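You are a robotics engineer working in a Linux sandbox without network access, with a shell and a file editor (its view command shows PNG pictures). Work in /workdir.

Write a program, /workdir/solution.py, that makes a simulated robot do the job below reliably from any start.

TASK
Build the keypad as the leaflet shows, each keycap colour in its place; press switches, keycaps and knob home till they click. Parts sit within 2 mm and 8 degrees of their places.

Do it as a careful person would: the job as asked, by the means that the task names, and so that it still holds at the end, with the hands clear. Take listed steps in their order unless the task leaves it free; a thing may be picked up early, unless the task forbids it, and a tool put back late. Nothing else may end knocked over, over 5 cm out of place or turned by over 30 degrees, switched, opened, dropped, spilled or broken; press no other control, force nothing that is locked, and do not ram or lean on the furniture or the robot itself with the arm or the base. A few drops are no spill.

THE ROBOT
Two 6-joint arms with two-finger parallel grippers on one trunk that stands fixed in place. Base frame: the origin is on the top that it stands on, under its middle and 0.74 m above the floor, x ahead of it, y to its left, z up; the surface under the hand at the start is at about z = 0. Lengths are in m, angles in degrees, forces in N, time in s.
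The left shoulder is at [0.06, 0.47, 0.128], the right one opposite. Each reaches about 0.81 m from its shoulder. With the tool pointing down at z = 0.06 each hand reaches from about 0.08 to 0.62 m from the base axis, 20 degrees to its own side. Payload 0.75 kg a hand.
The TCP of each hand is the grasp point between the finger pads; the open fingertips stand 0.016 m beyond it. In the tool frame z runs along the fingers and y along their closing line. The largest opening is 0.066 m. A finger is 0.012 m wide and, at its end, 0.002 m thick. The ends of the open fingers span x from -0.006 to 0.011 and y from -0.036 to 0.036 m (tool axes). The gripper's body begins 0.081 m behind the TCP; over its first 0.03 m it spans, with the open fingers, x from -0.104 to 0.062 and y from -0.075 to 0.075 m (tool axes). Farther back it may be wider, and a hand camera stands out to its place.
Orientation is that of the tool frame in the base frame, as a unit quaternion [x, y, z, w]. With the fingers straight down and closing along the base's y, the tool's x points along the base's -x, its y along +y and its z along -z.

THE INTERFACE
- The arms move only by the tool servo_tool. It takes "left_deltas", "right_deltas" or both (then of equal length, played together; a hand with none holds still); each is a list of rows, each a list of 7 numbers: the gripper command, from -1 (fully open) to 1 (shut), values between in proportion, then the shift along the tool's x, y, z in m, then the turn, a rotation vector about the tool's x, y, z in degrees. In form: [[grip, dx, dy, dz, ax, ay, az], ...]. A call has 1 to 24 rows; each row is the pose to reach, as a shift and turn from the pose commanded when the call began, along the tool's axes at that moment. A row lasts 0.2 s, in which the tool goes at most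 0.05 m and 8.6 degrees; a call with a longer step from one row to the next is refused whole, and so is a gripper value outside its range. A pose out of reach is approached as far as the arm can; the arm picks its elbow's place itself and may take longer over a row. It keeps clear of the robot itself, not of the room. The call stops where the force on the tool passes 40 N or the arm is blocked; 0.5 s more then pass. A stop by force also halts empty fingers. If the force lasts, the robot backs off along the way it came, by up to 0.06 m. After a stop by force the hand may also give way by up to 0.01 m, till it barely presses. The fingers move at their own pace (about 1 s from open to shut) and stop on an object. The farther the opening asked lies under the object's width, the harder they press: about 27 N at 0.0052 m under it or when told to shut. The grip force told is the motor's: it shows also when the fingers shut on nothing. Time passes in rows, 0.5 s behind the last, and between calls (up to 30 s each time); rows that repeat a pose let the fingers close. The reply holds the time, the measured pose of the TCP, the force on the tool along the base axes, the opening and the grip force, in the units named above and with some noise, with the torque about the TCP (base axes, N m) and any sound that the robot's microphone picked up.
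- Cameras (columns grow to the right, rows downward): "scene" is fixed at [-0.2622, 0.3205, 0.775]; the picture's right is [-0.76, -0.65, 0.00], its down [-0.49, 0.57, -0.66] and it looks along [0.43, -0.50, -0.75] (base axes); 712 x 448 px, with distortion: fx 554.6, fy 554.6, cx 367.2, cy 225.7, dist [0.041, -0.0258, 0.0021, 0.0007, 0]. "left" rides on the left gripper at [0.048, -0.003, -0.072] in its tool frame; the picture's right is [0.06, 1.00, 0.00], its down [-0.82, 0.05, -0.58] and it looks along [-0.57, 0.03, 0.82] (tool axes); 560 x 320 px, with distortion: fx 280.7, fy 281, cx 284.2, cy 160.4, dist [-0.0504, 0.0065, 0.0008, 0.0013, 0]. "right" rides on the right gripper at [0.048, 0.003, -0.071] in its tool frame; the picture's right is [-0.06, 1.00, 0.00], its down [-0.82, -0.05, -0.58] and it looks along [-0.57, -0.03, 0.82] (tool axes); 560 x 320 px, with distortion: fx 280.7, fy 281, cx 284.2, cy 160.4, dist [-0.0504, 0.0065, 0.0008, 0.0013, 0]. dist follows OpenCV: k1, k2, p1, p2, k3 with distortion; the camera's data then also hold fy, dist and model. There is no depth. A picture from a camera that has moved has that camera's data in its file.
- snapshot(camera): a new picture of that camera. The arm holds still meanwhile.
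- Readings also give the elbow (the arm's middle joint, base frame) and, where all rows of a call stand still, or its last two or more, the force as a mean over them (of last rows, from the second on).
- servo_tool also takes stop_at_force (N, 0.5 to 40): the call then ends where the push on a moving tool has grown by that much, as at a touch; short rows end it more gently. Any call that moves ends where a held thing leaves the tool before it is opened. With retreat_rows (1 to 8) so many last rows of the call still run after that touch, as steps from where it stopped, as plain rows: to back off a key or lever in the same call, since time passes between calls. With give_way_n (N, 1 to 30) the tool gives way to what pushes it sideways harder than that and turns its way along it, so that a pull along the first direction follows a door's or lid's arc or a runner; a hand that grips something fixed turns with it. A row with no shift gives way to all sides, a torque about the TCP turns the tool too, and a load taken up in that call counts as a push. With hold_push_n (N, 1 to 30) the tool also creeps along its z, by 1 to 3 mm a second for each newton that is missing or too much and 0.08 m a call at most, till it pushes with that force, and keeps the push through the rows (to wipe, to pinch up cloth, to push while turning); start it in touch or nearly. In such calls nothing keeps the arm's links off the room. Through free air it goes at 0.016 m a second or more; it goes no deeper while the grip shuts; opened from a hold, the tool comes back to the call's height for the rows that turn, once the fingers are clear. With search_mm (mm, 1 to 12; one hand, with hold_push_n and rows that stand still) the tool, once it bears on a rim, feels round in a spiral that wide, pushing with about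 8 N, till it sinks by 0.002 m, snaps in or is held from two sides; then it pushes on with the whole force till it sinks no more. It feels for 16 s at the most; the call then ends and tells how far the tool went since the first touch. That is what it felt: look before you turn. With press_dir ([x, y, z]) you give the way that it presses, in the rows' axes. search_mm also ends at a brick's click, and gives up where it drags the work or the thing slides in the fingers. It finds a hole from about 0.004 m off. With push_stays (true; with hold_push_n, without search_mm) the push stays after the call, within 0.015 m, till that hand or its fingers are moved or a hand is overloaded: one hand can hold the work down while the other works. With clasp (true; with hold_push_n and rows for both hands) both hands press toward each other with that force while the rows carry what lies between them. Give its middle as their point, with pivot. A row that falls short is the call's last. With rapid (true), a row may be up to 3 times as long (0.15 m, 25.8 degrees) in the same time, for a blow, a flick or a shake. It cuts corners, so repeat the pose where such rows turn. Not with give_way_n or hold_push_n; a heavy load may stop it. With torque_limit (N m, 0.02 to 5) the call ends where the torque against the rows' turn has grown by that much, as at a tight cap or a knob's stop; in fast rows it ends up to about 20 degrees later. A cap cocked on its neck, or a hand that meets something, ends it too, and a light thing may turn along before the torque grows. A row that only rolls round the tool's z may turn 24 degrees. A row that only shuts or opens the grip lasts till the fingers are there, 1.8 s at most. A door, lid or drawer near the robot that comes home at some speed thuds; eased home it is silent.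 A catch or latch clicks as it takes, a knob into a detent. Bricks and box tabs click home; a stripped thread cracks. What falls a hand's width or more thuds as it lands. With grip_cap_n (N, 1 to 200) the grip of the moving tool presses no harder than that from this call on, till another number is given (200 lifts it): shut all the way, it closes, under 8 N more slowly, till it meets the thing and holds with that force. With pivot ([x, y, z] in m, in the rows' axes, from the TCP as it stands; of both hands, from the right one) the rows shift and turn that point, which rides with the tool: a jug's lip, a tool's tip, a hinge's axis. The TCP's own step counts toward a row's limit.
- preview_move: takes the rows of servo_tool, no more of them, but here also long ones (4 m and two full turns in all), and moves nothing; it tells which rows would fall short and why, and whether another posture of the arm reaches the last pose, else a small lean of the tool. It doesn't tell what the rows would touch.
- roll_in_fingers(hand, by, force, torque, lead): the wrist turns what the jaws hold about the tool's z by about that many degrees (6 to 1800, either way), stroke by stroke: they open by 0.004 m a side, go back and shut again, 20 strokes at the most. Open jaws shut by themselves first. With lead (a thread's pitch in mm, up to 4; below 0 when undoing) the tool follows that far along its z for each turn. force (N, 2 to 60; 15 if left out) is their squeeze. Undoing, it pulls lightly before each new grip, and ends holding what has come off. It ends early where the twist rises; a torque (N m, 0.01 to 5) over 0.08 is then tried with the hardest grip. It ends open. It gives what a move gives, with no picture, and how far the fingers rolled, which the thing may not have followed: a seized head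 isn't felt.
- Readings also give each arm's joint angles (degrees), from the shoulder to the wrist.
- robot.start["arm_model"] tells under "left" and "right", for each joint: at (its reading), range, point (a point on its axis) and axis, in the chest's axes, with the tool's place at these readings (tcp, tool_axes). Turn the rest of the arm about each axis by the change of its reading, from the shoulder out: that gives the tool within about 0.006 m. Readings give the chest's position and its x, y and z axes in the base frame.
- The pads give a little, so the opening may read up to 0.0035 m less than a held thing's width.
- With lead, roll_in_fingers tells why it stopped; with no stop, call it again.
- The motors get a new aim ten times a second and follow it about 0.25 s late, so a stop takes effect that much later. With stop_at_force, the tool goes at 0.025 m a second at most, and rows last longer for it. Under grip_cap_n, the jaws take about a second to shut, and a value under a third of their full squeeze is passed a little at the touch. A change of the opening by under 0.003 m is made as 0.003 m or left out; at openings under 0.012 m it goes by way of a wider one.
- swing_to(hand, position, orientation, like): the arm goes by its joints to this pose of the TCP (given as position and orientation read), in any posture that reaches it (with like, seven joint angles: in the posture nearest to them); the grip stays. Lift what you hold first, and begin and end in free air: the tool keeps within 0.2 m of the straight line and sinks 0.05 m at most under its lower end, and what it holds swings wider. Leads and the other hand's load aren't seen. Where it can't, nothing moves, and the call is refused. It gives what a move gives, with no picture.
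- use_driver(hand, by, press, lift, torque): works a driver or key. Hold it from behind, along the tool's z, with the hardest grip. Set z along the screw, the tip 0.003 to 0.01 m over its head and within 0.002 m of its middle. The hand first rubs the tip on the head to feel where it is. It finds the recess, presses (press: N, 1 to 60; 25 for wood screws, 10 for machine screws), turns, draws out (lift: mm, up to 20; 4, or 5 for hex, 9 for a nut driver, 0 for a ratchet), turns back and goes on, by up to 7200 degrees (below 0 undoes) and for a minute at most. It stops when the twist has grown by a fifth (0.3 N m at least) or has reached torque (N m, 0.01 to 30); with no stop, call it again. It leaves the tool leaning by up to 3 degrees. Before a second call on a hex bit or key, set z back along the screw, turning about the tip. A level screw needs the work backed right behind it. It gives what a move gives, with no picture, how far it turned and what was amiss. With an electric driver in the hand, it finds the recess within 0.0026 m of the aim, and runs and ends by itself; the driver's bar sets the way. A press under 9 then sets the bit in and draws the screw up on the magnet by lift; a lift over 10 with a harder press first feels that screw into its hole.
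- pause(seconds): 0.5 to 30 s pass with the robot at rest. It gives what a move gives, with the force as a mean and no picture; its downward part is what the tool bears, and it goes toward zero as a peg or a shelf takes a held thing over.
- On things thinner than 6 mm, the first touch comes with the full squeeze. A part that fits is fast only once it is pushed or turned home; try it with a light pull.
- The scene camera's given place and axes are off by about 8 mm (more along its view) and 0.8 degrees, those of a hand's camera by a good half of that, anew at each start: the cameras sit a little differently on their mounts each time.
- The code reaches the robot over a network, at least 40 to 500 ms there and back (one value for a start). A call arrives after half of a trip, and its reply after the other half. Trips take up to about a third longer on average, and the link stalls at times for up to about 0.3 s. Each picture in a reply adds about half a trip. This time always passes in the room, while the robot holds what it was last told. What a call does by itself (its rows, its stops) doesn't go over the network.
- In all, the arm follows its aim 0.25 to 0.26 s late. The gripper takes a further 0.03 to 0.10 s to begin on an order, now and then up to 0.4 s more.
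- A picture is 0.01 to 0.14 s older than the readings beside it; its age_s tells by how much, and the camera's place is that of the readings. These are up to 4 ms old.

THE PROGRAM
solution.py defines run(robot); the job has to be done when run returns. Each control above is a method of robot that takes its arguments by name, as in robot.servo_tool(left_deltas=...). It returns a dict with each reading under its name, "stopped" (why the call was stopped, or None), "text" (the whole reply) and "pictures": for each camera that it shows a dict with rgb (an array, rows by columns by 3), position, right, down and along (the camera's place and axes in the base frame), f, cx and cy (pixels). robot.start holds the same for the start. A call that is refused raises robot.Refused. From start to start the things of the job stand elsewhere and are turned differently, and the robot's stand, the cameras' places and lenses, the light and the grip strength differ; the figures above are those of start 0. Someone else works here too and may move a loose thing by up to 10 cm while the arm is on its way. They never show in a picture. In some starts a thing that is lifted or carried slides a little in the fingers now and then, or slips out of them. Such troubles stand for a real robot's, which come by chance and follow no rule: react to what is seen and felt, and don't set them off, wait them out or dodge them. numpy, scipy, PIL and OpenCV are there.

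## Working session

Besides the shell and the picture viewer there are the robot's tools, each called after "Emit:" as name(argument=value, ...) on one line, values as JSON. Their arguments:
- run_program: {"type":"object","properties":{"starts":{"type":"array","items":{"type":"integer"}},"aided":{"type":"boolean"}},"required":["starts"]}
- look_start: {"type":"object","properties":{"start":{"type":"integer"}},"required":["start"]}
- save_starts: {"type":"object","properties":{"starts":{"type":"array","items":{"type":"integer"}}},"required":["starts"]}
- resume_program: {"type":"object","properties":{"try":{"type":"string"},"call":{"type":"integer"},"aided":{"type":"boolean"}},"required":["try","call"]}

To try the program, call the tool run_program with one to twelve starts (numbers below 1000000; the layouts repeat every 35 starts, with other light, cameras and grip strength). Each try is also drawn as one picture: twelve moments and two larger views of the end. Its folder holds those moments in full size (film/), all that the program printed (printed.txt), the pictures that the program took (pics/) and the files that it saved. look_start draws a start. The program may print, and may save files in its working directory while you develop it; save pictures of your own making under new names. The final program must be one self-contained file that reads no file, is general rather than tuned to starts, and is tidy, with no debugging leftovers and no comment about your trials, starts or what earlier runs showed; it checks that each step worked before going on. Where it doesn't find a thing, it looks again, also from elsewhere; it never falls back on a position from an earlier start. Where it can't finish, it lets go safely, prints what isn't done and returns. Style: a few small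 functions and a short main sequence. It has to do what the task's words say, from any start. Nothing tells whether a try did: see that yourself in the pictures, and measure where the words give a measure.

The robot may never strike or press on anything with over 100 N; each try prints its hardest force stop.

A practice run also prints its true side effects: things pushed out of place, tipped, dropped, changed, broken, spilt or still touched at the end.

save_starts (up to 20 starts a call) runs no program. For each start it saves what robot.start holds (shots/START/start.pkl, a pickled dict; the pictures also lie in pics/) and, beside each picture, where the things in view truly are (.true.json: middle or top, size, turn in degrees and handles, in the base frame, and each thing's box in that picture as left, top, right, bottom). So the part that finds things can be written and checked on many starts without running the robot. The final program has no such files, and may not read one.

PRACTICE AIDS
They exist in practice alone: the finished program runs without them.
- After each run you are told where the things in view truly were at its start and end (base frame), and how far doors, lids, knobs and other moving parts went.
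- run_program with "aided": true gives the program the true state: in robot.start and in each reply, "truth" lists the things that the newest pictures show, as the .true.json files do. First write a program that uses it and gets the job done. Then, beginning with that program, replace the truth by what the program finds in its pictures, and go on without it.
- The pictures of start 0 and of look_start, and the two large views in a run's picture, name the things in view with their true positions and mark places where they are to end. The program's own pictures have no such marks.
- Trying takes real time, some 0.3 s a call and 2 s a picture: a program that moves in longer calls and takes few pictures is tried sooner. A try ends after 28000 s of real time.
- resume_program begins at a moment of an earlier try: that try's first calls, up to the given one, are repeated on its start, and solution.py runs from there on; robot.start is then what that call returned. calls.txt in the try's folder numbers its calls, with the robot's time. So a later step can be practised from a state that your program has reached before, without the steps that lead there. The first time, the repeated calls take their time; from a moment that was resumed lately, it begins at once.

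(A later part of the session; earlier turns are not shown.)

```bash
cd /workdir; cat src/10_kin* src/20_shapes* src/30_vision*
```

```text
import re
from collections import namedtuple
from contextlib import suppress
from copy import copy
from itertools import product

import cv2
import numpy as np
from scipy.ndimage import gaussian_filter
from scipy.spatial import ConvexHull
from scipy.spatial.transform import Rotation

MM = 0.001
DEG = np.pi / 180


# ---------------------------------------------------------------- poses

def pose(position=(0, 0, 0), rotation=None):
    matrix = np.eye(4)
    matrix[:3, 3] = position
    if rotation is not None:
        matrix[:3, :3] = rotation
    return matrix


def about_y(angle):
    c, s = np.cos(angle), np.sin(angle)
    return np.array([[c, 0, s], [0, 1, 0], [-s, 0, c]])


def about_z(angle):
    c, s = np.cos(angle), np.sin(angle)
    return np.array([[c, -s, 0], [s, c, 0], [0, 0, 1]])


def flat(x, y, yaw, z=0.0):
    """The pose of something that stands level."""
    return pose((x, y, z), about_z(yaw))


def from_twist(twist):
    return pose(twist[:3], cv2.Rodrigues(np.array(twist[3:], float))[0])


def to_twist(matrix):
    return np.r_[matrix[:3, 3], Rotation.from_matrix(matrix[:3, :3]).as_rotvec()]


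def inverse(matrix):
    rotation = matrix[:3, :3].T
    return pose(-rotation @ matrix[:3, 3], rotation)


def apply(matrix, points):
    return np.asarray(points) @ matrix[:3, :3].T + matrix[:3, 3]


def raised(matrix, height):
    return pose((0, 0, height)) @ matrix


def heading(matrix):
    return np.arctan2(matrix[1, 0], matrix[0, 0])


def distance_between(first, second):
    return np.linalg.norm(first[:2, 3] - second[:2, 3])


def pointing_down(position, yaw, tilt=0.0):
    """A tool pose whose camera faces along yaw; tilt swings the fingers that way too."""
    return pose(position, about_z(yaw) @ about_y(np.pi - tilt))


# ---------------------------------------------------------------- kinematics

UPPER_ARM = np.array([0.05955, 0.0, 0.3])
FOREARM = 0.3
WRIST_TO_TCP = 0.1998


def forward(shoulder, q):
    """The tool's pose at the joint angles q; all roll joints count anticlockwise."""
    upper = about_z(q[0]) @ about_y(q[1])
    fore = upper @ about_y(q[2])
    tool = fore @ about_z(q[3]) @ about_y(q[4]) @ about_z(q[5])
    return pose(shoulder + upper @ UPPER_ARM + fore[:, 2] * FOREARM + tool[:, 2] * WRIST_TO_TCP, tool)


def backward(shoulder, tool):
    """The elbow-up joint angles for a tool pose; beyond reach, those of the arm stretched toward it."""
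    wrist = tool[:3, 3] - tool[:3, 2] * WRIST_TO_TCP - shoulder
    upper = np.linalg.norm(UPPER_ARM)
    span = np.clip(np.linalg.norm(wrist), 0.01, upper + FOREARM - 0.1 * MM)
    lean = np.arctan2(np.hypot(*wrist[:2]), wrist[2])
    first = lean - np.arccos((upper ** 2 + span ** 2 - FOREARM ** 2) / (2 * upper * span))
    second = lean + np.arccos((FOREARM ** 2 + span ** 2 - upper ** 2) / (2 * FOREARM * span))
    swing, lift = np.arctan2(wrist[1], wrist[0]), first - np.arctan2(UPPER_ARM[0], UPPER_ARM[2])
    rest = (about_z(swing) @ about_y(second)).T @ tool[:3, :3]
    return np.array([swing, lift, second - lift, np.arctan2(rest[1, 2], rest[0, 2]),
                     np.arccos(np.clip(rest[2, 2], -1, 1)), np.arctan2(rest[2, 1], -rest[2, 0])])


def jacobian(shoulder, q):
    """The tool's twist, in its own axes, for a turn of each joint."""
    back = inverse(forward(shoulder, q))
    return np.array([to_twist(back @ forward(shoulder, q + step)) for step in np.eye(6) * 1e-6]).T / 1e-6


def fused_joints(shoulder, q, tool):
    """The joint angles that agree best with both the rounded joint readings and the tool's reading."""
    weights = 0.033 * DEG / np.repeat([0.1 * MM, 0.06 * DEG], 3)
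    slopes = jacobian(shoulder, q) * weights[:, None]
    miss = weights * to_twist(inverse(forward(shoulder, q)) @ tool)
    return q + np.linalg.solve(slopes.T @ slopes + np.eye(6), slopes.T @ miss)


# ---------------------------------------------------------------- shapes (sizes in mm)

def rectangle(width, depth, z, x=0.0, y=0.0):
    return np.array([[x + i * width / 2, y + j * depth / 2, z] for i, j in ((-1, -1), (1, -1), (1, 1), (-1, 1))])


def square(size, z, x=0.0, y=0.0):
    return rectangle(size, size, z, x, y)


def circle(diameter, z, x=0.0, y=0.0, corners=24):
    angles, radius = np.arange(corners) * 2 * np.pi / corners, diameter / 2 / np.cos(np.pi / corners)
    return np.c_[x + np.cos(angles) * radius, y + np.sin(angles) * radius, np.full(corners, z)]


def four_fold(corners, z):
    """The ring that repeats these corners at each quarter turn."""
    return np.vstack([np.c_[corners, np.full(len(corners), z)] @ about_z(turn * np.pi / 2).T for turn in range(4)])


def outline(*rings):
    return [edge for ring in rings for edge in zip(ring, np.roll(ring, -1, axis=0))]


class Shape:
    """Edges, sampled as points with directions, and the convex solids that can hide them.

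    Marks are edges that show whatever the light and the background are.
    """

    def __init__(self, edges, solids=(), marks=(), spacing=1.5):
        self.edges, self.solids = np.array([*marks, *edges], float), [np.array(solid, float) for solid in solids]
        starts, spans = self.edges[:, 0], self.edges[:, 1] - self.edges[:, 0]
        lengths = np.linalg.norm(spans, axis=1)
        counts = np.maximum(lengths // spacing - 1, 1).astype(int)
        self.edge_of = np.repeat(np.arange(len(counts)), counts)
        shares = np.concatenate([(np.arange(count) + 1) / (count + 1) for count in counts])
        self.points = (starts[self.edge_of] + spans[self.edge_of] * shares[:, None]) * MM
        self.marked = self.edge_of < (len(marks) or len(edges))
        self.along = (spans / lengths[:, None])[self.edge_of]
        self.faces = [np.unique(ConvexHull(solid * MM).equations.round(7), axis=0) for solid in self.solids]

    def unhidden(self, eye):
        """Which points have a free line of sight to the eye."""
        free = np.ones(len(self.points), bool)
        for faces in self.faces:
            near = self.points @ faces[:, :3].T + faces[:, 3] + 0.05 * MM
            far = eye @ faces[:, :3].T + faces[:, 3]
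            crossing = near / (near - far + 1e-12)
            enters = np.where(near > 0, np.where(far > 0, 2, crossing), 0).max(axis=1)
            leaves = np.where((near <= 0) & (far > 0), crossing, 1).min(axis=1)
            free &= enters >= leaves
        return free


def switch_shape():
    foot, skirt, waist, top = square(13.75, 0), square(14.85, 5.65), square(14.65, 9.3), square(12.3, 11)
    edges = outline(foot, skirt, waist, top) + list(zip(foot, square(13.75, 4.6))) + list(zip(skirt, waist))
    solids = [np.r_[foot, square(13.75, 5.65)], np.r_[skirt, waist, top], np.r_[square(3.5, 11), square(3.5, 15)]]
    return Shape(edges, solids, outline(square(6.83, 11.05)))


def cap_shape(legend=()):
    foot, top = square(17.6, 0), square(15.5, 10)
    return Shape(outline(foot, top, square(4.8, 0)) + list(zip(foot, top)), [np.r_[foot, top]], outline(*legend))


def knob_shape():
    foot, shoulder, top = circle(26.1, 0), circle(26, 15.2), circle(24.5, 16)
    return Shape(outline(foot, shoulder, circle(7.6, 0, corners=16)), [np.r_[foot, shoulder, top]], outline(top))


PLATE = 18.0
SOCKETS = [(x, y) for y in (20, -20) for x in (-46, -21, 4)]
SHAFT = (42.25, -10.15)

# body, top, grip: heights over the part's foot, the last one of the fingertips that hold it.
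# mouth, entered, home: heights of that foot in the case at the first touch, once it is safely in, and after the click.
# within: how well it must be lined up. turns: in how many ways it fits. leans: the angles at which it can lie.
# clear: the share of its edges that a close picture shows at the least. sure: the score that proves it when it has fallen.
Kind = namedtuple("Kind", "shape width body top grip mouth entered home within turns leans clear sure")
SWITCH = Kind(switch_shape(), width=15.6, body=11, top=15, grip=7.5, mouth=PLATE, entered=15.8, home=13.2,
              within=0.55, turns=4, leans=(0, 40, 78, 90, 99, 127, 139), clear=0.62, sure=1.6)
CAP = Kind(cap_shape(), width=17.6, body=10, top=10, grip=3, mouth=28.2, entered=26.6, home=25,
           within=0.8, turns=4, leans=(0, 30, 65, 97, 150, 180), clear=0.7, sure=2.0)
KNOB = Kind(knob_shape(), width=26.1, body=16, top=16, grip=6, mouth=32, entered=27.5, home=21,
            within=0.7, turns=24, leans=(0, 30, 60, 90, 120, 150, 180), clear=0.45, sure=1.6)

# The keycaps in the order of the sockets, with the outlines of their legends.
KEYCAPS = {
    "red keycap": cap_shape([circle(7.4, 10, corners=12)]),
    "yellow keycap": cap_shape([four_fold([(4.15, -1), (4.15, 1), (1, 1)], 10)]),
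    "green keycap": cap_shape([four_fold([(4.55, 0)], 10)]),
    "blue keycap": cap_shape([square(6.55, 10)]),
    "white keycap": cap_shape([square(2.9, 10, x, y) for x in (-2.2, 2.2) for y in (-2.2, 2.2)]),
    "purple keycap": cap_shape([four_fold([(5.4, 0), (1.27, 1.27)], 10)]),
}

# The leaflet's steps: back row before front row, switches before keycaps, the knob last.
STEPS = [*(("switch", socket) for socket in SOCKETS), *zip(KEYCAPS, SOCKETS), ("knob", SHAFT)]


def kind_of(name):
    return {"switch": SWITCH, "knob": KNOB}.get(name, CAP)


def shape_of(name):
    return KEYCAPS.get(name, kind_of(name).shape)


def half_size(kind):
    return np.array([kind.width / 2, kind.width / 2, kind.body]) * MM


def opening(kind, play, skew=0.0):
    return (kind.width * (np.cos(skew) + abs(np.sin(skew))) + play) * MM


def in_case(xy, z, turn=0.0):
    return flat(xy[0] * MM, xy[1] * MM, turn, z * MM)


def case_shape(seated=()):
    """The case with parts on it, given as pairs of a shape and its offset."""
    top = rectangle(132, 78, PLATE)
    edges = outline(top, rectangle(32, 14, PLATE, 42.5, 22), *[square(14.35, PLATE, x, y) for x, y in SOCKETS])
    solids = [np.r_[circle(6, PLATE, *SHAFT, 8), circle(6, 32, *SHAFT, 8)], np.r_[top, rectangle(132, 78, 0)]]
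    for shape, offset in seated:
        edges += list(shape.edges + offset)
        solids += [solid + offset for solid in shape.solids]
    return Shape(edges, solids, spacing=2.2)


# A finger as the hand's camera sees it, y counted outward from its pad: flank, two tip corners, inner edge.
FINGER = np.array([[14.03, 16.63, -15.87], [8.41, 0.09, 16.32], [-1.59, -0.15, 15.13], [-20.18, 5.06, -35.0]])
TIPS = np.array([3.4, 0.0, 15.8]) * MM


def finger_outline(width, side):
    return (FINGER + (0, width / MM / 2, 0)) * (1, side, 1)


def fingers_shape(width):
    outlines = [finger_outline(width, side) for side in (-1, 1)]
    return Shape([edge for corners in outlines for edge in zip(corners, corners[1:])])


# ---------------------------------------------------------------- pictures

DIRECTIONS = 12


def camera_pose(picture):
    axes = np.array([picture["right"], picture["down"], picture["along"]]).T
    return pose(picture["position"], Rotation.from_matrix(axes).as_matrix())


def sample(image, pixels):
    pixels = np.asarray(pixels, np.float32)
    return cv2.remap(image, pixels[..., 0], pixels[..., 1], cv2.INTER_CUBIC, borderMode=cv2.BORDER_REPLICATE)


def edge_maps(image, clear):
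    """For each of several directions across an edge: how clearly each pixel shows such an edge."""
    smooth = cv2.GaussianBlur(image, (0, 0), 0.8)
    across, down = cv2.Sobel(smooth, -1, 1, 0) / 8, cv2.Sobel(smooth, -1, 0, 1) / 8
    total = np.sum(across ** 2 + down ** 2, axis=2)
    angles = np.arange(DIRECTIONS) * np.pi / DIRECTIONS
    shares = [np.sum((across * np.cos(a) + down * np.sin(a)) ** 2, axis=2) / (total + 1e-3) for a in angles]
    strength = np.sqrt(total) / (np.sqrt(total) + 8)
    return [np.where(clear, share ** 4 * strength - 0.27 * strength, 0).astype(np.float32) for share in shares]


def shifted_scores(maps, pixels, normals, low, size):
    """How well edge points match the maps at every shift from low on, as a table of that size."""
    bins = np.round(np.arctan2(normals[:, 1], normals[:, 0]) * DIRECTIONS / np.pi).astype(int) % DIRECTIONS
    scores = np.zeros((size[1], size[0]), np.float32)
    height, width = maps[0].shape
    for (u, v), direction in zip(np.round(pixels + low).astype(int), bins):
        left, top, right, bottom = max(u, 0), max(v, 0), min(u + size[0], width), min(v + size[1], height)
        if left < right and top < bottom:
            scores[top - v:bottom - v, left - u:right - u] += maps[direction][top:bottom, left:right]
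    return scores


class Shot:
    """A picture from a hand's camera, with the joint readings that go with it."""

    def __init__(self, arm, picture):
        self.arm = arm
        self.image = picture["rgb"].astype(np.float32)
        self.focal, self.centre = np.array([picture["f"], picture["fy"]]), np.array([picture["cx"], picture["cy"]])
        self.distortion = picture["dist"]
        self.q = arm.q
        self.clear = np.zeros(self.image.shape[:2], np.uint8)
        self.clear[3:-3, 3:-3] = 1
        self._maps = None

    def camera(self, state=None):
        return self.arm.camera(self.q, state)

    def project(self, points):
        k1, k2, p1, p2, _ = self.distortion
        x, y = np.moveaxis(np.clip(points[..., :2] / np.maximum(points[..., 2:], 0.01), -1.6, 1.6), -1, 0)
        r2 = x * x + y * y
        gain = 1 + k1 * r2 + k2 * r2 * r2
        bent = (x * gain + 2 * p1 * x * y + p2 * (r2 + 2 * x * x), y * gain + p1 * (r2 + 2 * y * y) + 2 * p2 * x * y)
        return np.stack(bent, axis=-1) * self.focal + self.centre

    def points_at(self, pixels, heights):
        """Where the rays of pixels come down to these heights."""
        plain = (np.reshape(pixels, (-1, 1, 2)) - self.centre) / self.focal
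        plain = cv2.undistortPoints(plain, np.eye(3), np.array(self.distortion))[:, 0]
        camera = self.camera()
        rays = np.c_[plain, np.ones(len(plain))] @ camera[:3, :3].T
        return camera[:3, 3] + rays * ((heights - camera[2, 3]) / np.minimum(rays[:, 2], -0.1))[:, None]

    def shows(self, pixels):
        u, v = np.moveaxis(np.clip(np.round(pixels).astype(int), 0, np.array(self.clear.shape[::-1]) - 1), -1, 0)
        return self.clear[v, u] > 0

    def cover(self, polygon, border=5):
        self.clear, polygon = self.clear.copy(), [np.round(polygon).astype(np.int32)]
        cv2.fillPoly(self.clear, polygon, 0)
        cv2.polylines(self.clear, polygon, True, 0, border)
        self._maps = None

    def cover_solid(self, view, corners, border=5):
        """Covers the convex solid with these corners, which it samples, as they may lie behind the camera."""
        points = apply(view, (corners[:, None] + (corners - corners[:, None]) * np.linspace(0, 1, 9)[:, None, None, None]).reshape(-1, 3))
        pixels = self.project(points[points[:, 2] > 0.02]).astype(np.float32)
        if len(pixels):
            self.cover(cv2.convexHull(pixels)[:, 0], border)

    def cover_fingers(self):
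        for side in (-1, 1):
            corners = finger_outline(self.arm.width, side)
            pixels = self.project(apply(inverse(self.arm.mount()), corners * MM))
            flank, _, _, inner = pixels
            below = inner + 3 * (inner - pixels[2])
            self.cover(np.r_[[flank + (600 * side, 0)], pixels, [below, below + (900 * side, 0)]], border=7)

    def maps(self):
        if self._maps is None:
            self._maps = edge_maps(self.image, self.clear > 0)
        return self._maps

    def trace(self, shape, view):
        """Where a shape's points fall, the directions across their edges, and which are unhidden."""
        points = apply(view, shape.points)
        pixels = self.project(points)
        along = self.project(points + shape.along @ view[:3, :3].T * MM) - pixels
        lengths = np.linalg.norm(along, axis=1)
        broadside = lengths * points[:, 2] > 0.2 * MM * self.focal[0]
        normals = along[:, ::-1] * (1, -1) / (lengths[:, None] + 1e-9)
        return pixels, normals, broadside & shape.unhidden(inverse(view)[:3, 3])

    def nearest_edges(self, pixels, normals, reach):
        """How far along its normal the clearest edge lies from each pixel, and its contrast."""
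        steps = np.arange(-reach - 1.5, reach + 1.6, 0.5)
        lines = pixels[:, None] + normals[:, None] * steps[:, None]
        sideways = normals[:, None, ::-1] * (1, -1)
        colours = sum(sample(self.image, lines + sideways * side) for side in (-1, 0, 1)) / 3
        contrast = np.linalg.norm(colours[:, 4:] - colours[:, :-4], axis=2)
        before, middle, after, steps = contrast[:, :-2], contrast[:, 1:-1], contrast[:, 2:], steps[3:-3]
        merit = ((middle >= before) & (middle >= after)) * np.minimum(middle, 40) * np.exp(-(steps / reach) ** 2)
        best = np.arange(len(pixels)), merit.argmax(axis=1)
        bend = np.minimum(before[best] - 2 * middle[best] + after[best], -1e-6)
        offsets = steps[best[1]] + np.clip(0.25 * (before[best] - after[best]) / bend, -0.5, 0.5)
        return offsets, np.where(merit[best] > 0, middle[best], 0)


# ---------------------------------------------------------------- fitting shapes

class Fit:
    """A shape's pose in a picture: the expected view, bent by a twist until its edges match."""

    PIXEL_NOISE, EDGE_BIAS = 0.3, 0.2

    def __init__(self, shot, shape, view, prior, twist, reaches=(3.5, 2.5, 2.0, 1.5, 1.5)):
        self.twist, self.covariance, self.support, self.matched = twist, prior, 0.0, 0
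        certainty = np.linalg.inv(prior)
        for reach in reaches:
            self.view = view @ from_twist(self.twist)
            pixels, normals, seen = shot.trace(shape, self.view)
            seen &= shot.shows(pixels)
            if seen.sum() < 8:
                self.support, self.matched = 0.0, 0
                return
            offsets, contrast = shot.nearest_edges(pixels[seen], normals[seen], reach)
            slopes = self.slopes(shot, shape.points[seen], normals[seen])
            misses = offsets
            for _ in range(3):
                weights = self.weights(shape.edge_of[seen], contrast, misses / (0.3 * reach))
                self.covariance = np.linalg.inv(slopes.T @ (slopes * weights[:, None]) + certainty)
                step = self.covariance @ (slopes.T @ (weights * offsets) - certainty @ self.twist)
                misses = offsets - slopes @ step
            self.view = self.view @ from_twist(step)
            self.twist = to_twist(inverse(view) @ self.view)
        hits, marked = (np.abs(misses) < 0.8) & (contrast > 10), shape.marked[seen]
        self.matched, self.support = hits.sum(), (hits.mean() + hits[marked].sum() / max(marked.sum(), 4)) / 2

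    def slopes(self, shot, points, normals):
        """How far each edge point moves across its edge for each component of a twist."""
        placed = apply(self.view, points)
        pull = np.c_[normals, -np.sum(normals * placed[:, :2], axis=1) / placed[:, 2]] * shot.focal[0] / placed[:, 2:]
        pull = pull @ self.view[:3, :3]
        return np.c_[pull, np.cross(points, pull)]

    def weights(self, edge_of, contrast, misses):
        """Faint and stray points count less, and the points of one edge share an error."""
        weights = np.clip((contrast - 6) / 20, 0, 1) / (1 + misses ** 2) ** 2 / self.PIXEL_NOISE ** 2
        return weights / (1 + np.bincount(edge_of, weights)[edge_of] * self.EDGE_BIAS ** 2)


def rough_twists(shot, shape, view, prior, tries=40, keep=3):
    """The twists within the prior at which the shape lies best on the picture's edges."""
    pixels, _, seen = shot.trace(shape, view)
    inside = np.all((pixels > -30) & (pixels < np.array(shot.clear.shape[::-1]) + 30), axis=1) & seen
    if inside.sum() < 8:
        return []
    middle = shape.points[inside].mean(axis=0)
    slide = np.array([shot.project(apply(view @ from_twist(step), middle)) for step in np.eye(6) * 1e-5])
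    slide = (slide - shot.project(apply(view, middle))).T / 1e-5
    spread = slide @ prior @ slide.T
    to_shift = prior @ slide.T @ np.linalg.inv(spread)
    reach = int(min(3.5 * np.sqrt(spread.diagonal().max()) + 2, 60))
    shifts = np.mgrid[-reach:reach + 1, -reach:reach + 1][::-1].reshape(2, -1).T
    unlikely = 0.002 * inside.sum() * np.sum(shifts @ np.linalg.inv(spread + np.eye(2)) * shifts, axis=1)
    draws = np.random.default_rng(0).multivariate_normal(np.zeros(6), 1.5 * prior, tries)
    found = []
    for twist in [np.zeros(6), *(draws - draws @ slide.T @ to_shift.T)]:
        pixels, normals, seen = shot.trace(shape, view @ from_twist(twist))
        scores = shifted_scores(shot.maps(), pixels[seen], normals[seen], -reach, (2 * reach + 1,) * 2).ravel() - unlikely
        start = view @ from_twist(twist + to_shift @ shifts[scores.argmax()])
        wanted = shot.project(apply(view @ from_twist(twist), middle)) + shifts[scores.argmax()]
        start[:2, 3] += (wanted - shot.project(apply(start, middle))) * apply(start, middle)[2] / shot.focal
        found.append((scores.max(), to_twist(inverse(view) @ start)))
    return [twist for _, twist in sorted(found, key=lambda item: -item[0])[:keep]]


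def best_fit(shot, shape, view, prior, tries=12):
    """The best of the fits from several beginnings; after a wide search, also of one that may jump to farther edges."""
    def merit(fit):
        return fit.matched * fit.support

    best = max((Fit(shot, shape, view, prior, twist) for twist in [np.zeros(6), *rough_twists(shot, shape, view, prior, tries)]), key=merit)
    return best if tries < 40 else max(best, Fit(shot, shape, view, prior, best.twist, (6, 5, 4, 3, 2, 1.5, 1.5)), key=merit)


# ---------------------------------------------------------------- what is known

class Estimate:
    """One Kalman filter for the errors of both arms and the places of all things."""

    def __init__(self):
        self.mean, self.covariance = np.zeros(0), np.zeros((0, 0))

    def add(self, spread):
        index = len(self.mean) + np.arange(len(spread))
        self.mean, self.covariance = np.pad(self.mean, (0, len(spread))), np.pad(self.covariance, (0, len(spread)))
        self.blur(index, spread)
        return index

    def blur(self, index, spread):
        self.covariance[index, index] += np.square(spread)

    def restart(self, index, spread):
        self.mean[index] = self.covariance[index] = self.covariance[:, index] = 0
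        self.blur(index, spread)

    def predict(self, placing, index):
        """A pose that depends on these entries, the covariance of its twist, and that with all entries."""
        expected = placing(self.mean)
        back, slopes = inverse(expected), np.zeros((6, len(self.mean)))
        for entry in index:
            change = back @ placing(self.mean + 1e-6 * (np.arange(len(self.mean)) == entry))
            slopes[:, entry] = np.r_[change[:3, 3], change[2, 1], change[0, 2], change[1, 0]] / 1e-6
        return expected, slopes @ self.covariance @ slopes.T, self.covariance @ slopes.T

    def correct(self, prior, link, twist, posterior):
        gain = link @ np.linalg.inv(prior)
        self.mean = self.mean + gain @ twist
        self.covariance = self.covariance - gain @ (prior - posterior) @ gain.T


def spread(sideways, height, lean, turn):
    """Standard deviations for a twist, from mm and degrees."""
    return np.array([sideways * MM, sideways * MM, height * MM, lean * DEG, lean * DEG, turn * DEG])


class Thing:
    """Something with a known shape, placed in the base frame or, while held, in a tool's frame."""

    SLACK = np.diag(spread(0.1, 0.2, 0.15, 0.05) ** 2)

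    def __init__(self, estimate, shape, fewest_points=15):
        self.estimate, self.shape, self.fewest_points = estimate, shape, fewest_points
        self.index = estimate.add(np.zeros(6))
        self.origin, self.holder = np.eye(4), None

    def put(self, origin, doubt, holder=None):
        self.origin, self.holder = origin, holder
        self.estimate.restart(self.index, doubt)

    def place(self, state=None):
        return self.origin @ from_twist((self.estimate.mean if state is None else state)[self.index])

    def expected_in(self, shot):
        def view(state):
            camera = shot.arm.mount(state) if self.holder else shot.camera(state)
            return inverse(camera) @ self.place(state)

        view, prior, link = self.estimate.predict(view, np.r_[shot.arm.index, self.index])
        return view, prior + self.SLACK, link

    def observe(self, shot, support=0.6, tries=12, fewest=None):
        """Learns from the thing's look in a picture; gives the fit, or None if it is not where expected."""
        view, prior, link = self.expected_in(shot)
        fit = best_fit(shot, self.shape, view, prior, tries)
        surprise = fit.twist @ np.linalg.solve(prior, fit.twist)
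        if fit.support < support or fit.matched < (fewest or self.fewest_points) or surprise > 40:
            return None
        self.estimate.correct(prior, link, fit.twist, fit.covariance)
        return fit
```

```bash
cd /workdir; cat src/40_arm* src/50_room* src/55_finding*
```

```text
# ---------------------------------------------------------------- the arms

OPENING = 0.066
LIGHT, GENTLE, FIRM = 3, 6, 200


class Blocked(Exception):
    """An arm could not get to where it was sent."""


class Slipped(Exception):
    """The part in the hand has left the fingers."""


class Ear:
    """Counts the clicks of parts that go home, less the pops of those that come loose."""

    def __init__(self):
        self.clicks = 0

    def listen(self, reply):
        heard = " ".join(re.findall(r"heard: (.*)", reply["text"]))
        self.clicks += heard.count("snap") - heard.count("pop")


class Arm:
    """One arm. Poses are true ones; joint angles are those that the motors read."""

    ROW_SHIFT, ROW_TURN, MOST_ROWS = 0.035, 8.0 * DEG, 24
    OFFSETS = np.array([1.2, 1.2, 1.2, 2.0, 2.0, 2.5]) * DEG
    FLEX = np.array([3.0, 2.0, 1.0]) * DEG
    MOUNT = spread(4, 6, 0.5, 0.5)
    STIFFNESS = np.array([56, 345, 295, 13, 48, 13.5])

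    def __init__(self, robot, side, estimate, ear):
        self.robot, self.side, self.estimate, self.ear = robot, side, estimate, ear
        self.outward = 1 if side == "left" else -1
        self.shoulder = np.array([0.06, 0.47 * self.outward, 0.128])
        self.index = estimate.add(np.r_[self.OFFSETS, self.FLEX, self.MOUNT])
        self.learnt_lag = np.zeros((2, 6))
        self.grip, self.squeeze, self.q, self.upset = -1.0, FIRM, None, True
        self.read(robot.start)
        self.command = self.q
        self.given_mount = inverse(forward(self.shoulder, self.q)) @ camera_pose(robot.start["pictures"][side])
        self.mount_readings = []

    # what the readings mean

    def errors(self, q, state=None):
        own = (self.estimate.mean if state is None else state)[self.index]
        fore = np.sin(q[1] + q[2])
        loads = (0.3 * (np.sin(q[1] + 0.2) + fore) - 0.35, fore - 0.95, np.sin(q[1] + q[2] + q[4]))
        return own[:6] + np.insert(own[6:9] * loads, (0, 2, 3), 0)

    def tool(self, q=None, state=None):
        q = self.q if q is None else q
        return forward(self.shoulder, q + self.errors(q, state))

    def mount(self, state=None):
        return self.given_mount @ from_twist((self.estimate.mean if state is None else state)[self.index[9:]])

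    def camera(self, q, state=None):
        return self.tool(q, state) @ self.mount(state)

    def joints_for(self, tool):
        q = backward(self.shoulder, tool)
        return q - self.errors(q - self.errors(q))

    def drift(self, angle):
        """The errors change a little whenever the joints turn."""
        self.estimate.blur(self.index[:6], np.full(6, 0.1 * DEG * np.sqrt(angle)))

    def read(self, reply):
        side = self.side
        tool = pose(reply[side + "_position"], Rotation.from_quat(reply[side + "_orientation"]).as_matrix())
        mirror = np.where([1, 0, 0, 1, 0, 1], -self.outward, 1)
        self.posture = list(reply[side + "_joint angles"])
        q = fused_joints(self.shoulder, mirror * np.radians(np.delete(self.posture, 2)), tool)
        if self.q is not None:
            self.drift(min(np.abs(q - self.q)[:5].max(), 0.6) + 0.1 * abs(q[5] - self.q[5]))
        self.q, self.width = q, reply[side + "_gripper_width"]
        self.force, self.pinch = np.array(reply[side + "_wrist_force"]), reply[side + "_finger_force"]
        self.ear.listen(reply)

    def snapshot(self):
        """A picture; its camera's place is read back into joint angles by the usual offset between the two."""
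        reply = self.robot.snapshot(camera=self.side)
        self.ear.listen(reply)
        picture = reply["pictures"][self.side]
        tool = camera_pose(picture) @ inverse(self.given_mount)
        self.mount_readings.append(to_twist(inverse(forward(self.shoulder, self.q)) @ tool))
        self.q = backward(self.shoulder, tool @ inverse(from_twist(np.median(self.mount_readings, axis=0))))
        return Shot(self, picture)

    def look(self):
        shot = self.snapshot()
        shot.cover_fingers()
        return shot

    # moving

    def lag(self, q, direction):
        """How far each joint stays from its command after turning in a direction (+1, -1, or 0 at rest)."""
        reach = 0.3 * (np.sin(q[1] + 0.2) + np.sin(q[1] + q[2]))
        usual = np.array([[-0.22, 1.7 * reach - 0.75, -0.3, -0.3, -0.3, -0.3], [0.25, 4.8 * reach, 0.8, 0.3, 0.35, 0.3]])
        forth, back = usual * DEG + self.learnt_lag
        return (forth + back + direction * (forth - back)) / 2

    def rows(self, commands):
        back = inverse(forward(self.shoulder, self.command))
        twists = [to_twist(back @ forward(self.shoulder, q)) for q in commands]
        return [[self.grip, *twist[:3].tolist(), *np.degrees(twist[3:]).tolist()] for twist in twists]

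    def send(self, commands):
        """Plays joint commands, one a row; tells whether all were played."""
        for first in range(0, len(commands), self.MOST_ROWS):
            batch = commands[first:first + self.MOST_ROWS]
            reply = self.robot.servo_tool(**{self.side + "_deltas": self.rows(batch)}, grip_cap_n=self.squeeze)
            self.read(reply)
            self.command = batch[-1]
            if reply["stopped"] or "out of reach" in reply["text"]:
                self.command, self.upset = self.q, True
                if "left the tool" in reply["text"]:
                    raise Slipped()
                return False
        return True

    def short_rows(self, commands):
        """Asks the robot which of these commands, counted from 1, it would not follow."""
        text = self.robot.preview_move(**{self.side + "_deltas": self.rows(commands)})["text"]
        short = re.search(r"fall short: row ([\d, ]+)", text)
        return [int(row) for row in re.findall(r"\d+", short[1])] if short else []

    def can_follow(self, route):
        commands = self.commands(route, self.ROW_SHIFT)[0]
        return not self.short_rows(commands[::-1][::1 + len(commands) // self.MOST_ROWS][::-1])

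    def can_reach(self, tool, force):
        """Whether the robot would let the tool come down to a pose, push there with a force, and rise again."""
        above, near, there = (self.joints_for(raised(tool, height)) for height in (0.12, 0.025, 0))
        commands = [*np.linspace(self.command, above, 7)[1:], near, self.pushing(there, force),
                    *(q - self.lag(q, -self.sinking(q).clip(-1, 1)) for q in (there, near))]
        return max(self.short_rows(commands), default=0) < 8

    def steps(self, start, end, shift):
        """Joint angles from start to end, in steps that fit a row."""
        marks = [forward(self.shoulder, q) for q in np.linspace(start, end, 5)]
        twists = np.array([to_twist(inverse(a) @ b) for a, b in zip(marks, marks[1:])])
        need = max(np.linalg.norm(twists[:, :3], axis=1).max() / shift, np.linalg.norm(twists[:, 3:], axis=1).max() / self.ROW_TURN)
        return list(np.linspace(start, end, int(4.2 * need) + 2)[1:])

    def commands(self, route, shift):
        """Commands that lead each joint along a route by its friction and ease into the end; also each joint's last direction."""
        path = [self.q]
        for goal in route:
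            path += self.steps(path[-1], goal, shift)
        path[-1:] = [path[-2] + (path[-1] - path[-2]) * share for share in (0.6, 0.9, 1.0)]
        direction, commands, anchor = np.zeros(6), [self.command], self.q
        for q in path[1:]:
            turned = np.abs(q - anchor) > 0.03 * DEG
            direction, anchor = np.where(turned, np.sign(q - anchor), direction), np.where(turned, q, anchor)
            commands += self.steps(commands[-1], q - self.lag(q, direction), 0.047)
        return commands[1:], direction

    def follow(self, route, shift=ROW_SHIFT):
        """Goes through joint angles; tells whether it got to the last."""
        start, (commands, direction) = self.q, self.commands(route, shift)
        arrived = self.send(commands)
        if arrived:
            self.learn_lag(direction, np.abs(route[-1] - start), self.q - route[-1])
        return arrived

    def learn_lag(self, direction, travel, miss):
        gain = np.where(travel > 0.3 * DEG, 0.7, 0.4) * (np.abs(miss) < 1.5 * DEG)
        self.learnt_lag += gain * miss * np.array([np.where(direction == sign, 1, 0.25) for sign in (1, -1)])

    def move(self, tool, shift=0.012):
        """A short, straight move."""
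        return self.follow([self.joints_for(tool)], shift)

    def sinking(self, q):
        """How the joints turn for each metre that the tool goes straight down."""
        return np.linalg.solve(jacobian(self.shoulder, q), np.r_[-forward(self.shoulder, q)[2, :3], 0, 0, 0])

    def pushing(self, q, force):
        """The command that makes the fingertips push straight down with a force."""
        push = -force * forward(self.shoulder, q)[2, :3]
        give = jacobian(self.shoulder, q).T @ np.r_[push, np.cross(TIPS, push)] / self.STIFFNESS
        return q - self.lag(q, self.sinking(q).clip(-1, 1)) + give

    def lower(self, by):
        """Lowers the command without turning it, which the motors follow most smoothly, bears down a little and eases off."""
        start, deepest = forward(self.shoulder, self.command), by + min(3.5 * MM, 8 / (self.STIFFNESS @ self.sinking(self.q) ** 2))
        depths = np.r_[np.linspace(0, deepest, 7)[1:], deepest, deepest, deepest, by]
        self.send([backward(self.shoulder, raised(start, -depth)) for depth in depths])

    def relax(self):
        """Commands the place where the arm is, so that it pushes on nothing."""
        self.send(self.steps(self.command, self.q - self.lag(self.q, 0), 0.01))

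    def press(self, way):
        """Pushes straight down, harder and harder, until it clicks, the force is at its limit, or the hand has gone well over the way."""
        lowest = self.tool()[2, 3] - way - 2 * MM
        for force in (8, 13, 18, 23, 28):
            rows = self.steps(self.command, self.pushing(self.q, force), 0.004)
            played = self.send(rows + rows[-1:] * 2)
            note("  push", force, self.force, played)
            if not played or self.ear.clicks > 0 or np.linalg.norm(self.force) > 31 or self.tool()[2, 3] < lowest:
                break
        self.relax()

    def set_opening(self, width):
        self.grip = float(np.clip(1 - 2 * width / OPENING, -1, 1))

    def open_to(self, width):
        self.set_opening(width)
        self.send([self.command])

    def shut(self, squeeze):
        """Closes the fingers until they hold with that many newtons, while the arm keeps its place."""
        self.relax()
        self.grip, self.squeeze = 1.0, squeeze
        for _ in range(3):
            before = self.width
            self.send([self.command])
            if self.pinch > squeeze / 2 or before - self.width < 0.3 * MM:
                break

    def swing(self, tool):
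        """Goes to a pose in free air. Unlike rows, this works when a stop has left the commanded pose unknown."""
        command = self.joints_for(tool) - self.lag(self.q, 0)
        goal = forward(self.shoulder, command)
        try:
            self.read(self.robot.swing_to(hand=self.side, position=goal[:3, 3].tolist(), like=self.posture,
                                          orientation=Rotation.from_matrix(goal[:3, :3]).as_quat().tolist()))
        except self.robot.Refused:
            return False
        self.command, self.upset = command, False
        return True

    def calibrate_mount(self):
        """Finds where the camera truly sits, from the look of the fingers."""
        fingers = Thing(self.estimate, None)
        fingers.put(np.eye(4), np.zeros(6), holder=self)
        for width in (0.02, 0.044, OPENING):
            self.open_to(width)
            fingers.shape = fingers_shape(self.width)
            fingers.observe(self.snapshot(), tries=40)


# ---------------------------------------------------------------- keeping clear

CRUISE = 0.058
BODY = np.array([(x, side * y, z) for side in (-1, 1) for x, y, z in (
    (-104, 22, -85), (-65, 22, -85), (-104, 22, -125), (62, 20, -68), (62, 20, -110), (25, 75, -81), (-25, 75, -81),
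    (25, 40, -81), (-25, 40, -81), (25, 75, -111), (-25, 75, -111), (35, 35, -200), (-35, 35, -200))]) * MM
FINGER_POINTS = np.array([(x, side * y, z) for side in (-1, 1) for low, high, back, z in (
    (-3, 9, 2.5, 16), (-6, 10, 6, 8), (-8, 11, 9, 1), (-11, 13, 13, -8), (-14, 14, 17, -16), (-17, 15, 27, -29), (-20, 15, 38, -42))
    for x in (low, (low + high) / 2, high) for y in (0.01, back)]) * MM
LEAFLET_LEAN, LEAFLET_WIDTH, LEAFLET_HEIGHT = 27 * DEG, 0.42, 0.265


def tips_at(point, yaw, tilt=0.0):
    """The tool pose that has the fingertips at a point."""
    return pointing_down(point, yaw, tilt) @ pose(-TIPS)


def lifted(tool, height):
    return raised(tool, max(0.0, height - apply(tool, TIPS)[2]))


def hand_points(tool, opening):
    return apply(tool, np.r_[BODY, FINGER_POINTS + np.sign(FINGER_POINTS) * (0, opening / 2, 0)])


def before_leaflet(points, half_width):
    """How far points keep from a leaflet, in the frame of the middle of its foot."""
    x, y, z = points.T
    return np.max([z * np.sin(LEAFLET_LEAN) - x * np.cos(LEAFLET_LEAN), z - LEAFLET_HEIGHT, np.abs(y) - half_width], axis=0).min()


class Room:
    """What the arms must keep clear of: their own bases, the mast, the wall, the leaflets and the table."""

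    MOST_SWING = 75.5 * DEG
    BERTH = 0.03

    def __init__(self):
        self.wall = -0.6
        self.leaflets = [(flat(0.395, 0.0, 0.0), 0.6), (flat(0.415, 0.47, 0.0), 0.275)]

    def on_open_table(self, point):
        x, y, _ = point
        return (np.hypot(x, y) > 0.07 and np.hypot(x - 0.06, abs(y) - 0.47) > 0.11 and x > -0.06 and y > self.wall + 0.025
                and all(before_leaflet(apply(inverse(foot), [point]), half_width) > 0 for foot, half_width in self.leaflets))

    def margin(self, arm, tool, opening, boxes=(), berth=BERTH):
        """Roughly how many metres a pose has to spare, also from boxes, with a berth around the arm itself."""
        q = arm.joints_for(tool)
        limits = min(self.MOST_SWING + arm.outward * q[0], (50 * DEG - arm.outward * q[0]) * 0.3, 0.1 * min(
            q[2] - 32 * DEG, 176 * DEG - q[2], 75 * DEG - abs(q[3]), q[4] - 15 * DEG, 123 * DEG - q[4], 170 * DEG - abs(q[5])))
        if limits < -0.002:
            return limits
        hand, upper_arm = hand_points(tool, opening), about_z(q[0]) @ about_y(q[1])[:, 2]
        offsets, body = hand - arm.shoulder, hand[:len(BODY)]
        from_base = np.maximum(np.hypot(*offsets[:, :2].T) - 0.112 + 0.3 * hand[:, 2], hand[:, 2] - 0.085)
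        from_arm = np.linalg.norm(offsets - np.outer(np.clip(offsets @ upper_arm, -0.04, 0.3), upper_arm), axis=1) - 0.035
        return min(
            limits, min(from_base.min(), from_arm.min()) - berth, body[:, 2].min() - 0.014,
            np.hypot(hand[:, 0] + 0.2 * hand[:, 2], hand[:, 1]).min() - 0.055,
            min(hand[:, 1].min(), arm.shoulder[1] + 0.3 * upper_arm[1] - 0.03) - self.wall - 0.007,
            *(before_leaflet(apply(inverse(foot), hand), half_width) - 0.006 for foot, half_width in self.leaflets),
            *(np.max(np.abs(apply(inverse(place), hand)) - size - 0.02 * (np.arange(len(hand)) < len(BODY))[:, None] * (1, 1, 0.3),
                     axis=1).min() - 0.002 for place, size in boxes))

    def strain(self, arm, tool, opening, boxes):
        """How awkward it is to come down to a pose; infinite if that can't be done."""
        spare = self.margin(arm, lifted(raised(tool, 0.03), CRUISE), opening, berth=0)
        if spare > 0:
            spare = min(spare, self.margin(arm, tool, opening, boxes, berth=0))
        if spare <= 0:
            return np.inf
        q, cramped = arm.joints_for(tool), max(0, -self.margin(arm, tool, opening))
        return max(0, 60 * DEG - q[2]) + 0.5 * abs(q[3]) + 0.05 * abs(q[5]) + 100 * max(0, 0.004 - spare) + 15 * cramped

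    def allows(self, arm, tool, opening, force):
        """Within the berth, the robot has the last word on whether it keeps clear of itself."""
        return self.margin(arm, tool, opening, berth=self.BERTH + force * MM) > 0 or arm.can_reach(tool, force)

    def vantage(self, arm, point, distance, slant=0.0, yaw=None):
        """The pose from which the camera sees a point, as nearly as can be at that slant and facing that way."""
        choices = []
        for turn in np.arange(0, 360, 20) * DEG:
            for lean in np.array([0, 12, 24, 36, 48]) * DEG:
                tool = pointing_down(point - distance * about_z(turn) @ (np.sin(lean), 0, -np.cos(lean)), turn, lean - 25 * DEG)
                tool = lifted(tool @ pose(-arm.mount()[:3, 3]), CRUISE)
                if self.margin(arm, tool, OPENING) > 0.002:
                    wrong_way = 0.1 * np.abs(arm.joints_for(tool) - arm.q).max() if yaw is None else 1 - np.cos(turn - yaw)
                    choices.append((abs(lean - slant) + wrong_way, tool))
        return min(choices, key=lambda choice: choice[0], default=(0, None))[1]

    def level_path(self, arm, corners):
        """Joint angles through the corners, with the fingertips kept from sagging in between."""
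        path = [corners[0]]
        for start, end in zip(corners, corners[1:]):
            tools = [arm.tool(q) for q in np.linspace(start, end, 2 + int(np.abs(end - start)[:5].max() / (10 * DEG)))]
            levels = np.linspace(*(max(CRUISE, apply(tool, TIPS)[2]) for tool in (tools[0], tools[-1])), len(tools))
            path += [arm.joints_for(raised(tool, level - apply(tool, TIPS)[2])) for tool, level in zip(tools[1:], levels[1:])]
        return path

    def paths(self, arm, goal, height):
        """Ways to a place above the goal, straight or by a detour at that height; those that stay clearest come first."""
        ways = []
        for ends in sorted({height, CRUISE}, reverse=True):
            start, end = (arm.joints_for(lifted(tool, ends)) for tool in (arm.tool(), goal))
            middle = (start + end) / 2
            ways.append([start, end])
            for reach in (0.33, 0.27, 0.4):
                point = arm.shoulder * (1, 1, 0) + about_z(middle[0]) @ (reach, 0, height)
                detour = arm.joints_for(tips_at(point, middle[0]))
                ways.append([start, np.r_[detour[:5], middle[5]], end])
                ways.append([start, np.r_[start[0], detour[1:5], start[5]], np.r_[end[0], detour[1:5], end[5]], end])
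        return sorted((self.level_path(arm, way) for way in ways),
                      key=lambda path: round(sum(max(0, 0.002 - self.margin(arm, arm.tool(q), arm.width)) for q in path), 3))

    def back_off(self, arm, height):
        """After a stop: rises to a height, and steps to where there is more room."""
        arm.move(lifted(arm.tool(), height - 0.015))
        tools = [pose(about_z(way) @ (0.02, 0, 0)) @ lifted(arm.tool(), height) for way in np.arange(8) * np.pi / 4]
        for tool in sorted(tools, key=lambda tool: -self.margin(arm, tool, arm.width)):
            if arm.swing(tool):
                return

    def travel(self, arm, goal, height=CRUISE):
        """Rises, crosses and comes down to the goal; if something is in the way, once more higher up."""
        for height in (height, 0.13):
            if arm.upset:
                self.back_off(arm, CRUISE)
            routes = [path + [arm.joints_for(goal)] for path in self.paths(arm, goal, height)]
            if arm.follow(next((route for route in routes[:7] if arm.can_follow(route)), routes[0])):
                return
        raise Blocked()


# ---------------------------------------------------------------- finding things

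WORK_AREA = np.array([[-0.06, -0.60], [0.56, 0.34]])
HUES = {"red": 3, "yellow": 44, "green": 140, "blue": 222, "purple": 272}


class TopView:
    """A picture redrawn from straight above, true to scale for things of one height (mm)."""

    def __init__(self, shot, height, pitch):
        self.pitch = pitch
        x, y = np.meshgrid(*(np.arange(low, high, pitch * MM) for low, high in WORK_AREA.T))
        points = apply(inverse(shot.camera()), np.stack([x, y, np.full_like(x, height * MM)], axis=-1))
        pixels = shot.project(points)
        clear = shot.shows(pixels) & (points[..., 2] > 0.03) & (np.linalg.norm(points, axis=-1) < 0.45)
        left, top, width, depth = cv2.boundingRect(clear.astype(np.uint8)) if clear.sum() > 100 else (0, 0, 9, 9)
        window = np.s_[top:top + depth, left:left + width]
        self.corner, self.size = WORK_AREA[0] + np.array([left, top]) * pitch * MM, (width, depth)
        self.maps = edge_maps(sample(shot.image, pixels[window]), clear[window])

    def matches(self, rings, yaws, least, apart):
        """The places where outlines lie on the picture's edges, best first."""
        shape, tables = Shape(outline(*rings), spacing=1.6 * self.pitch), []
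        for yaw in yaws:
            points, along = shape.points @ about_z(yaw).T / (self.pitch * MM), shape.along @ about_z(yaw).T
            tables.append(shifted_scores(self.maps, points[:, :2], along[:, 1::-1] * (1, -1), 0, self.size) / len(points))
        scores, best = np.max(tables, axis=0), np.argmax(tables, axis=0)
        peaks = (scores > least) & (scores == cv2.dilate(scores, np.ones((int(apart / self.pitch),) * 2)))
        return [flat(*self.corner + np.array([u, v]) * self.pitch * MM, yaws[best[v, u]])
                for v, u in sorted(np.argwhere(peaks), key=lambda peak: -scores[tuple(peak)])]


def fit_at(shot, shape, place, doubt, tries=6):
    return best_fit(shot, shape, inverse(shot.camera()) @ place, np.diag(doubt ** 2), tries)


def levelled(place):
    return flat(*place[:2, 3], heading(place))


def find_case(shot, shape):
    """How many edge points of the case a picture shows, and its place."""
    places = TopView(shot, PLATE, 2.5).matches([rectangle(132, 78, 0)], np.arange(0, 180, 3) * DEG, 0.1, 40)[:3]
    fits = [fit_at(shot, shape, place @ flat(0, 0, turn), spread(3, 8, 2.5, 2), 10) for place in places for turn in (0, np.pi)]
    return max([(fit.matched * (fit.support > 0.62), levelled(shot.camera() @ fit.view)) for fit in fits],
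               key=lambda found: found[0], default=(0, None))


def colours_at(shot, view, points):
    """The colours of those points (mm) that the picture shows, if that is most of them."""
    pixels = shot.project(apply(view, points * MM))
    shown = shot.shows(pixels)
    return sample(shot.image, pixels[shown][None])[0].clip(1) if shown.mean() > 0.55 else np.full((1, 3), np.nan)


def part_name(shot, view, kind):
    """What the colours on its top say that a part of this kind is; None if they don't fit the kind."""
    top, radius = (16, 9) if kind is KNOB else (11, 5.2) if kind is SWITCH else (10, 6)
    rim = np.median(colours_at(shot, view, circle(2 * radius, top)), axis=0)
    middle = np.mean(colours_at(shot, view, np.vstack([circle(size, top) for size in (2, 4, 6)])), axis=0)
    if np.isnan(rim + middle).any():
        return None
    hue, saturation, _ = cv2.cvtColor(np.float32([[rim / 255]]), cv2.COLOR_RGB2HSV)[0, 0]
    shade = min(HUES, key=lambda name: abs((hue - HUES[name] + 180) % 360 - 180)) if saturation > 0.33 else "white"
    red_middle, darker = middle[0] / middle[1] > 1.3 * rim[0] / rim[1], middle[0] / rim[0]
    if kind is KNOB:
        return "knob" if (shade == "yellow" or rim.min() > 170) and darker > 0.7 else None
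    if kind is SWITCH:
        return "switch" if shade == "white" and red_middle else None
    marks = {"white": not red_middle and 0.65 < darker < 0.97, "yellow": darker < 0.92}
    return shade + " keycap" if marks.get(shade, middle.min() > 1.3 * rim.min()) else None


def looks_like(shot, fit, name):
    return fit.support > kind_of(name).clear and part_name(shot, fit.view, kind_of(name)) == name


def find_parts(shot):
    """The parts that stand upright in a picture: name, place and how well they fit."""
    top, quarter = TopView(shot, 11, 1.0), np.arange(0, 90, 10) * DEG
    for kind, rings, yaws in ((SWITCH, [square(14.4, 0), square(6.9, 0)], quarter), (CAP, [square(15.5, 0)], quarter),
                              (KNOB, [circle(25.8, 0)], [0.0])):
        for place in top.matches(rings, yaws, 0.24, 25)[:15]:
            ray = place[:3, 3] + (0, 0, 11 * MM) - shot.camera()[:3, 3]
            place = pose(ray * (1, 1, 0) / ray[2] * (kind is KNOB) * 5 * MM) @ place
            if part_name(shot, inverse(shot.camera()) @ place, kind):
                fit = fit_at(shot, kind.shape, place, spread(1, 1.5, 0.3, 4), 3)
                name = part_name(shot, fit.view, kind)
                if name and fit.support > 0.5:
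                    yield name, levelled(shot.camera() @ fit.view), fit.support


def leaflet_outline(count):
    """Points along the foot and the sides of the leaflet, and the directions into the paper."""
    up, across = np.array([np.sin(LEAFLET_LEAN), 0, np.cos(LEAFLET_LEAN)]), np.array([0, 1, 0])
    shares = np.linspace(0.02, 0.98, count)[:, None]
    points = [across * LEAFLET_WIDTH * (shares - 0.5), *(side * across * LEAFLET_WIDTH / 2 + up * 0.25 * shares for side in (-1, 1))]
    return np.vstack(points), np.repeat([up, across, -across], count, axis=0)


def find_leaflet(shots):
    """The middle of the leaflet's foot: where paper begins along all its edges. None if it is not seen."""
    points, inward = leaflet_outline(20)
    places = np.array([flat(x, y, yaw * DEG) for x in np.arange(0.38, 0.56, 0.004) for y in np.arange(-0.32, 0.1, 0.006)
                       for yaw in (-4.5, -3, -1.5, 0, 1.5, 3, 4.5)], np.float32)
    probes = np.c_[np.r_[points + 5 * MM * inward, points - 5 * MM * inward], np.ones(2 * len(points))].astype(np.float32)
    scores, counts = np.zeros((2, len(places), len(points)))
    for shot in shots:
        seen = np.swapaxes((inverse(shot.camera()).astype(np.float32) @ places @ probes.T)[:, :3], 1, 2)
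        pixels = shot.project(seen)
        paper, beside = np.split(np.log(sample(shot.image.min(axis=2) + 10, pixels).clip(1)), 2, axis=1)
        both = np.logical_and(*np.split(shot.shows(pixels) & (seen[..., 2] > 0.03), 2, axis=1))
        scores, counts = scores + both * np.clip(paper - beside, -0.3, 0.3), counts + both
    scores = np.sum(scores / (counts + 0.5), axis=1) / (np.sum(counts > 0, axis=1) + 15)
    note("leaflet", scores.max(), places[scores.argmax()].astype(float), scores[np.abs(places[:, 0, 3] - places[scores.argmax(), 0, 3]) > 0.025].max())
    return places[scores.argmax()].astype(float) if scores.max() > 0.05 else None


def find_wall(shots):
    """The y of the wall on the right, a little beyond where the table's colour ends. None if it is not seen."""
    x, y = np.meshgrid(np.arange(0.18, 0.5, 0.004), np.arange(-0.7, -0.55, 0.002))
    steps, counts = np.zeros((2, len(y) - 4))
    for shot in shots:
        points = apply(inverse(shot.camera()), np.stack([x, y, 0 * x], axis=-1))
        pixels = shot.project(points)
        colours, shown = np.log(sample(shot.image + 10, pixels).clip(1)), shot.shows(pixels) & (points[..., 2] > 0.03)
        warmth, both = colours[..., 0] - colours[..., 2], shown[4:] & shown[:-4]
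        steps, counts = steps + np.sum(both * (warmth[4:] - warmth[:-4]), axis=1), counts + both.sum(axis=1)
    steps /= counts + 3
    note("wall", steps.max(), y[steps.argmax() + 2, 0] * 1000, counts[steps.argmax()])
    return y[steps.argmax() + 2, 0] - 0.02 if steps.max() > 0.15 else None
```

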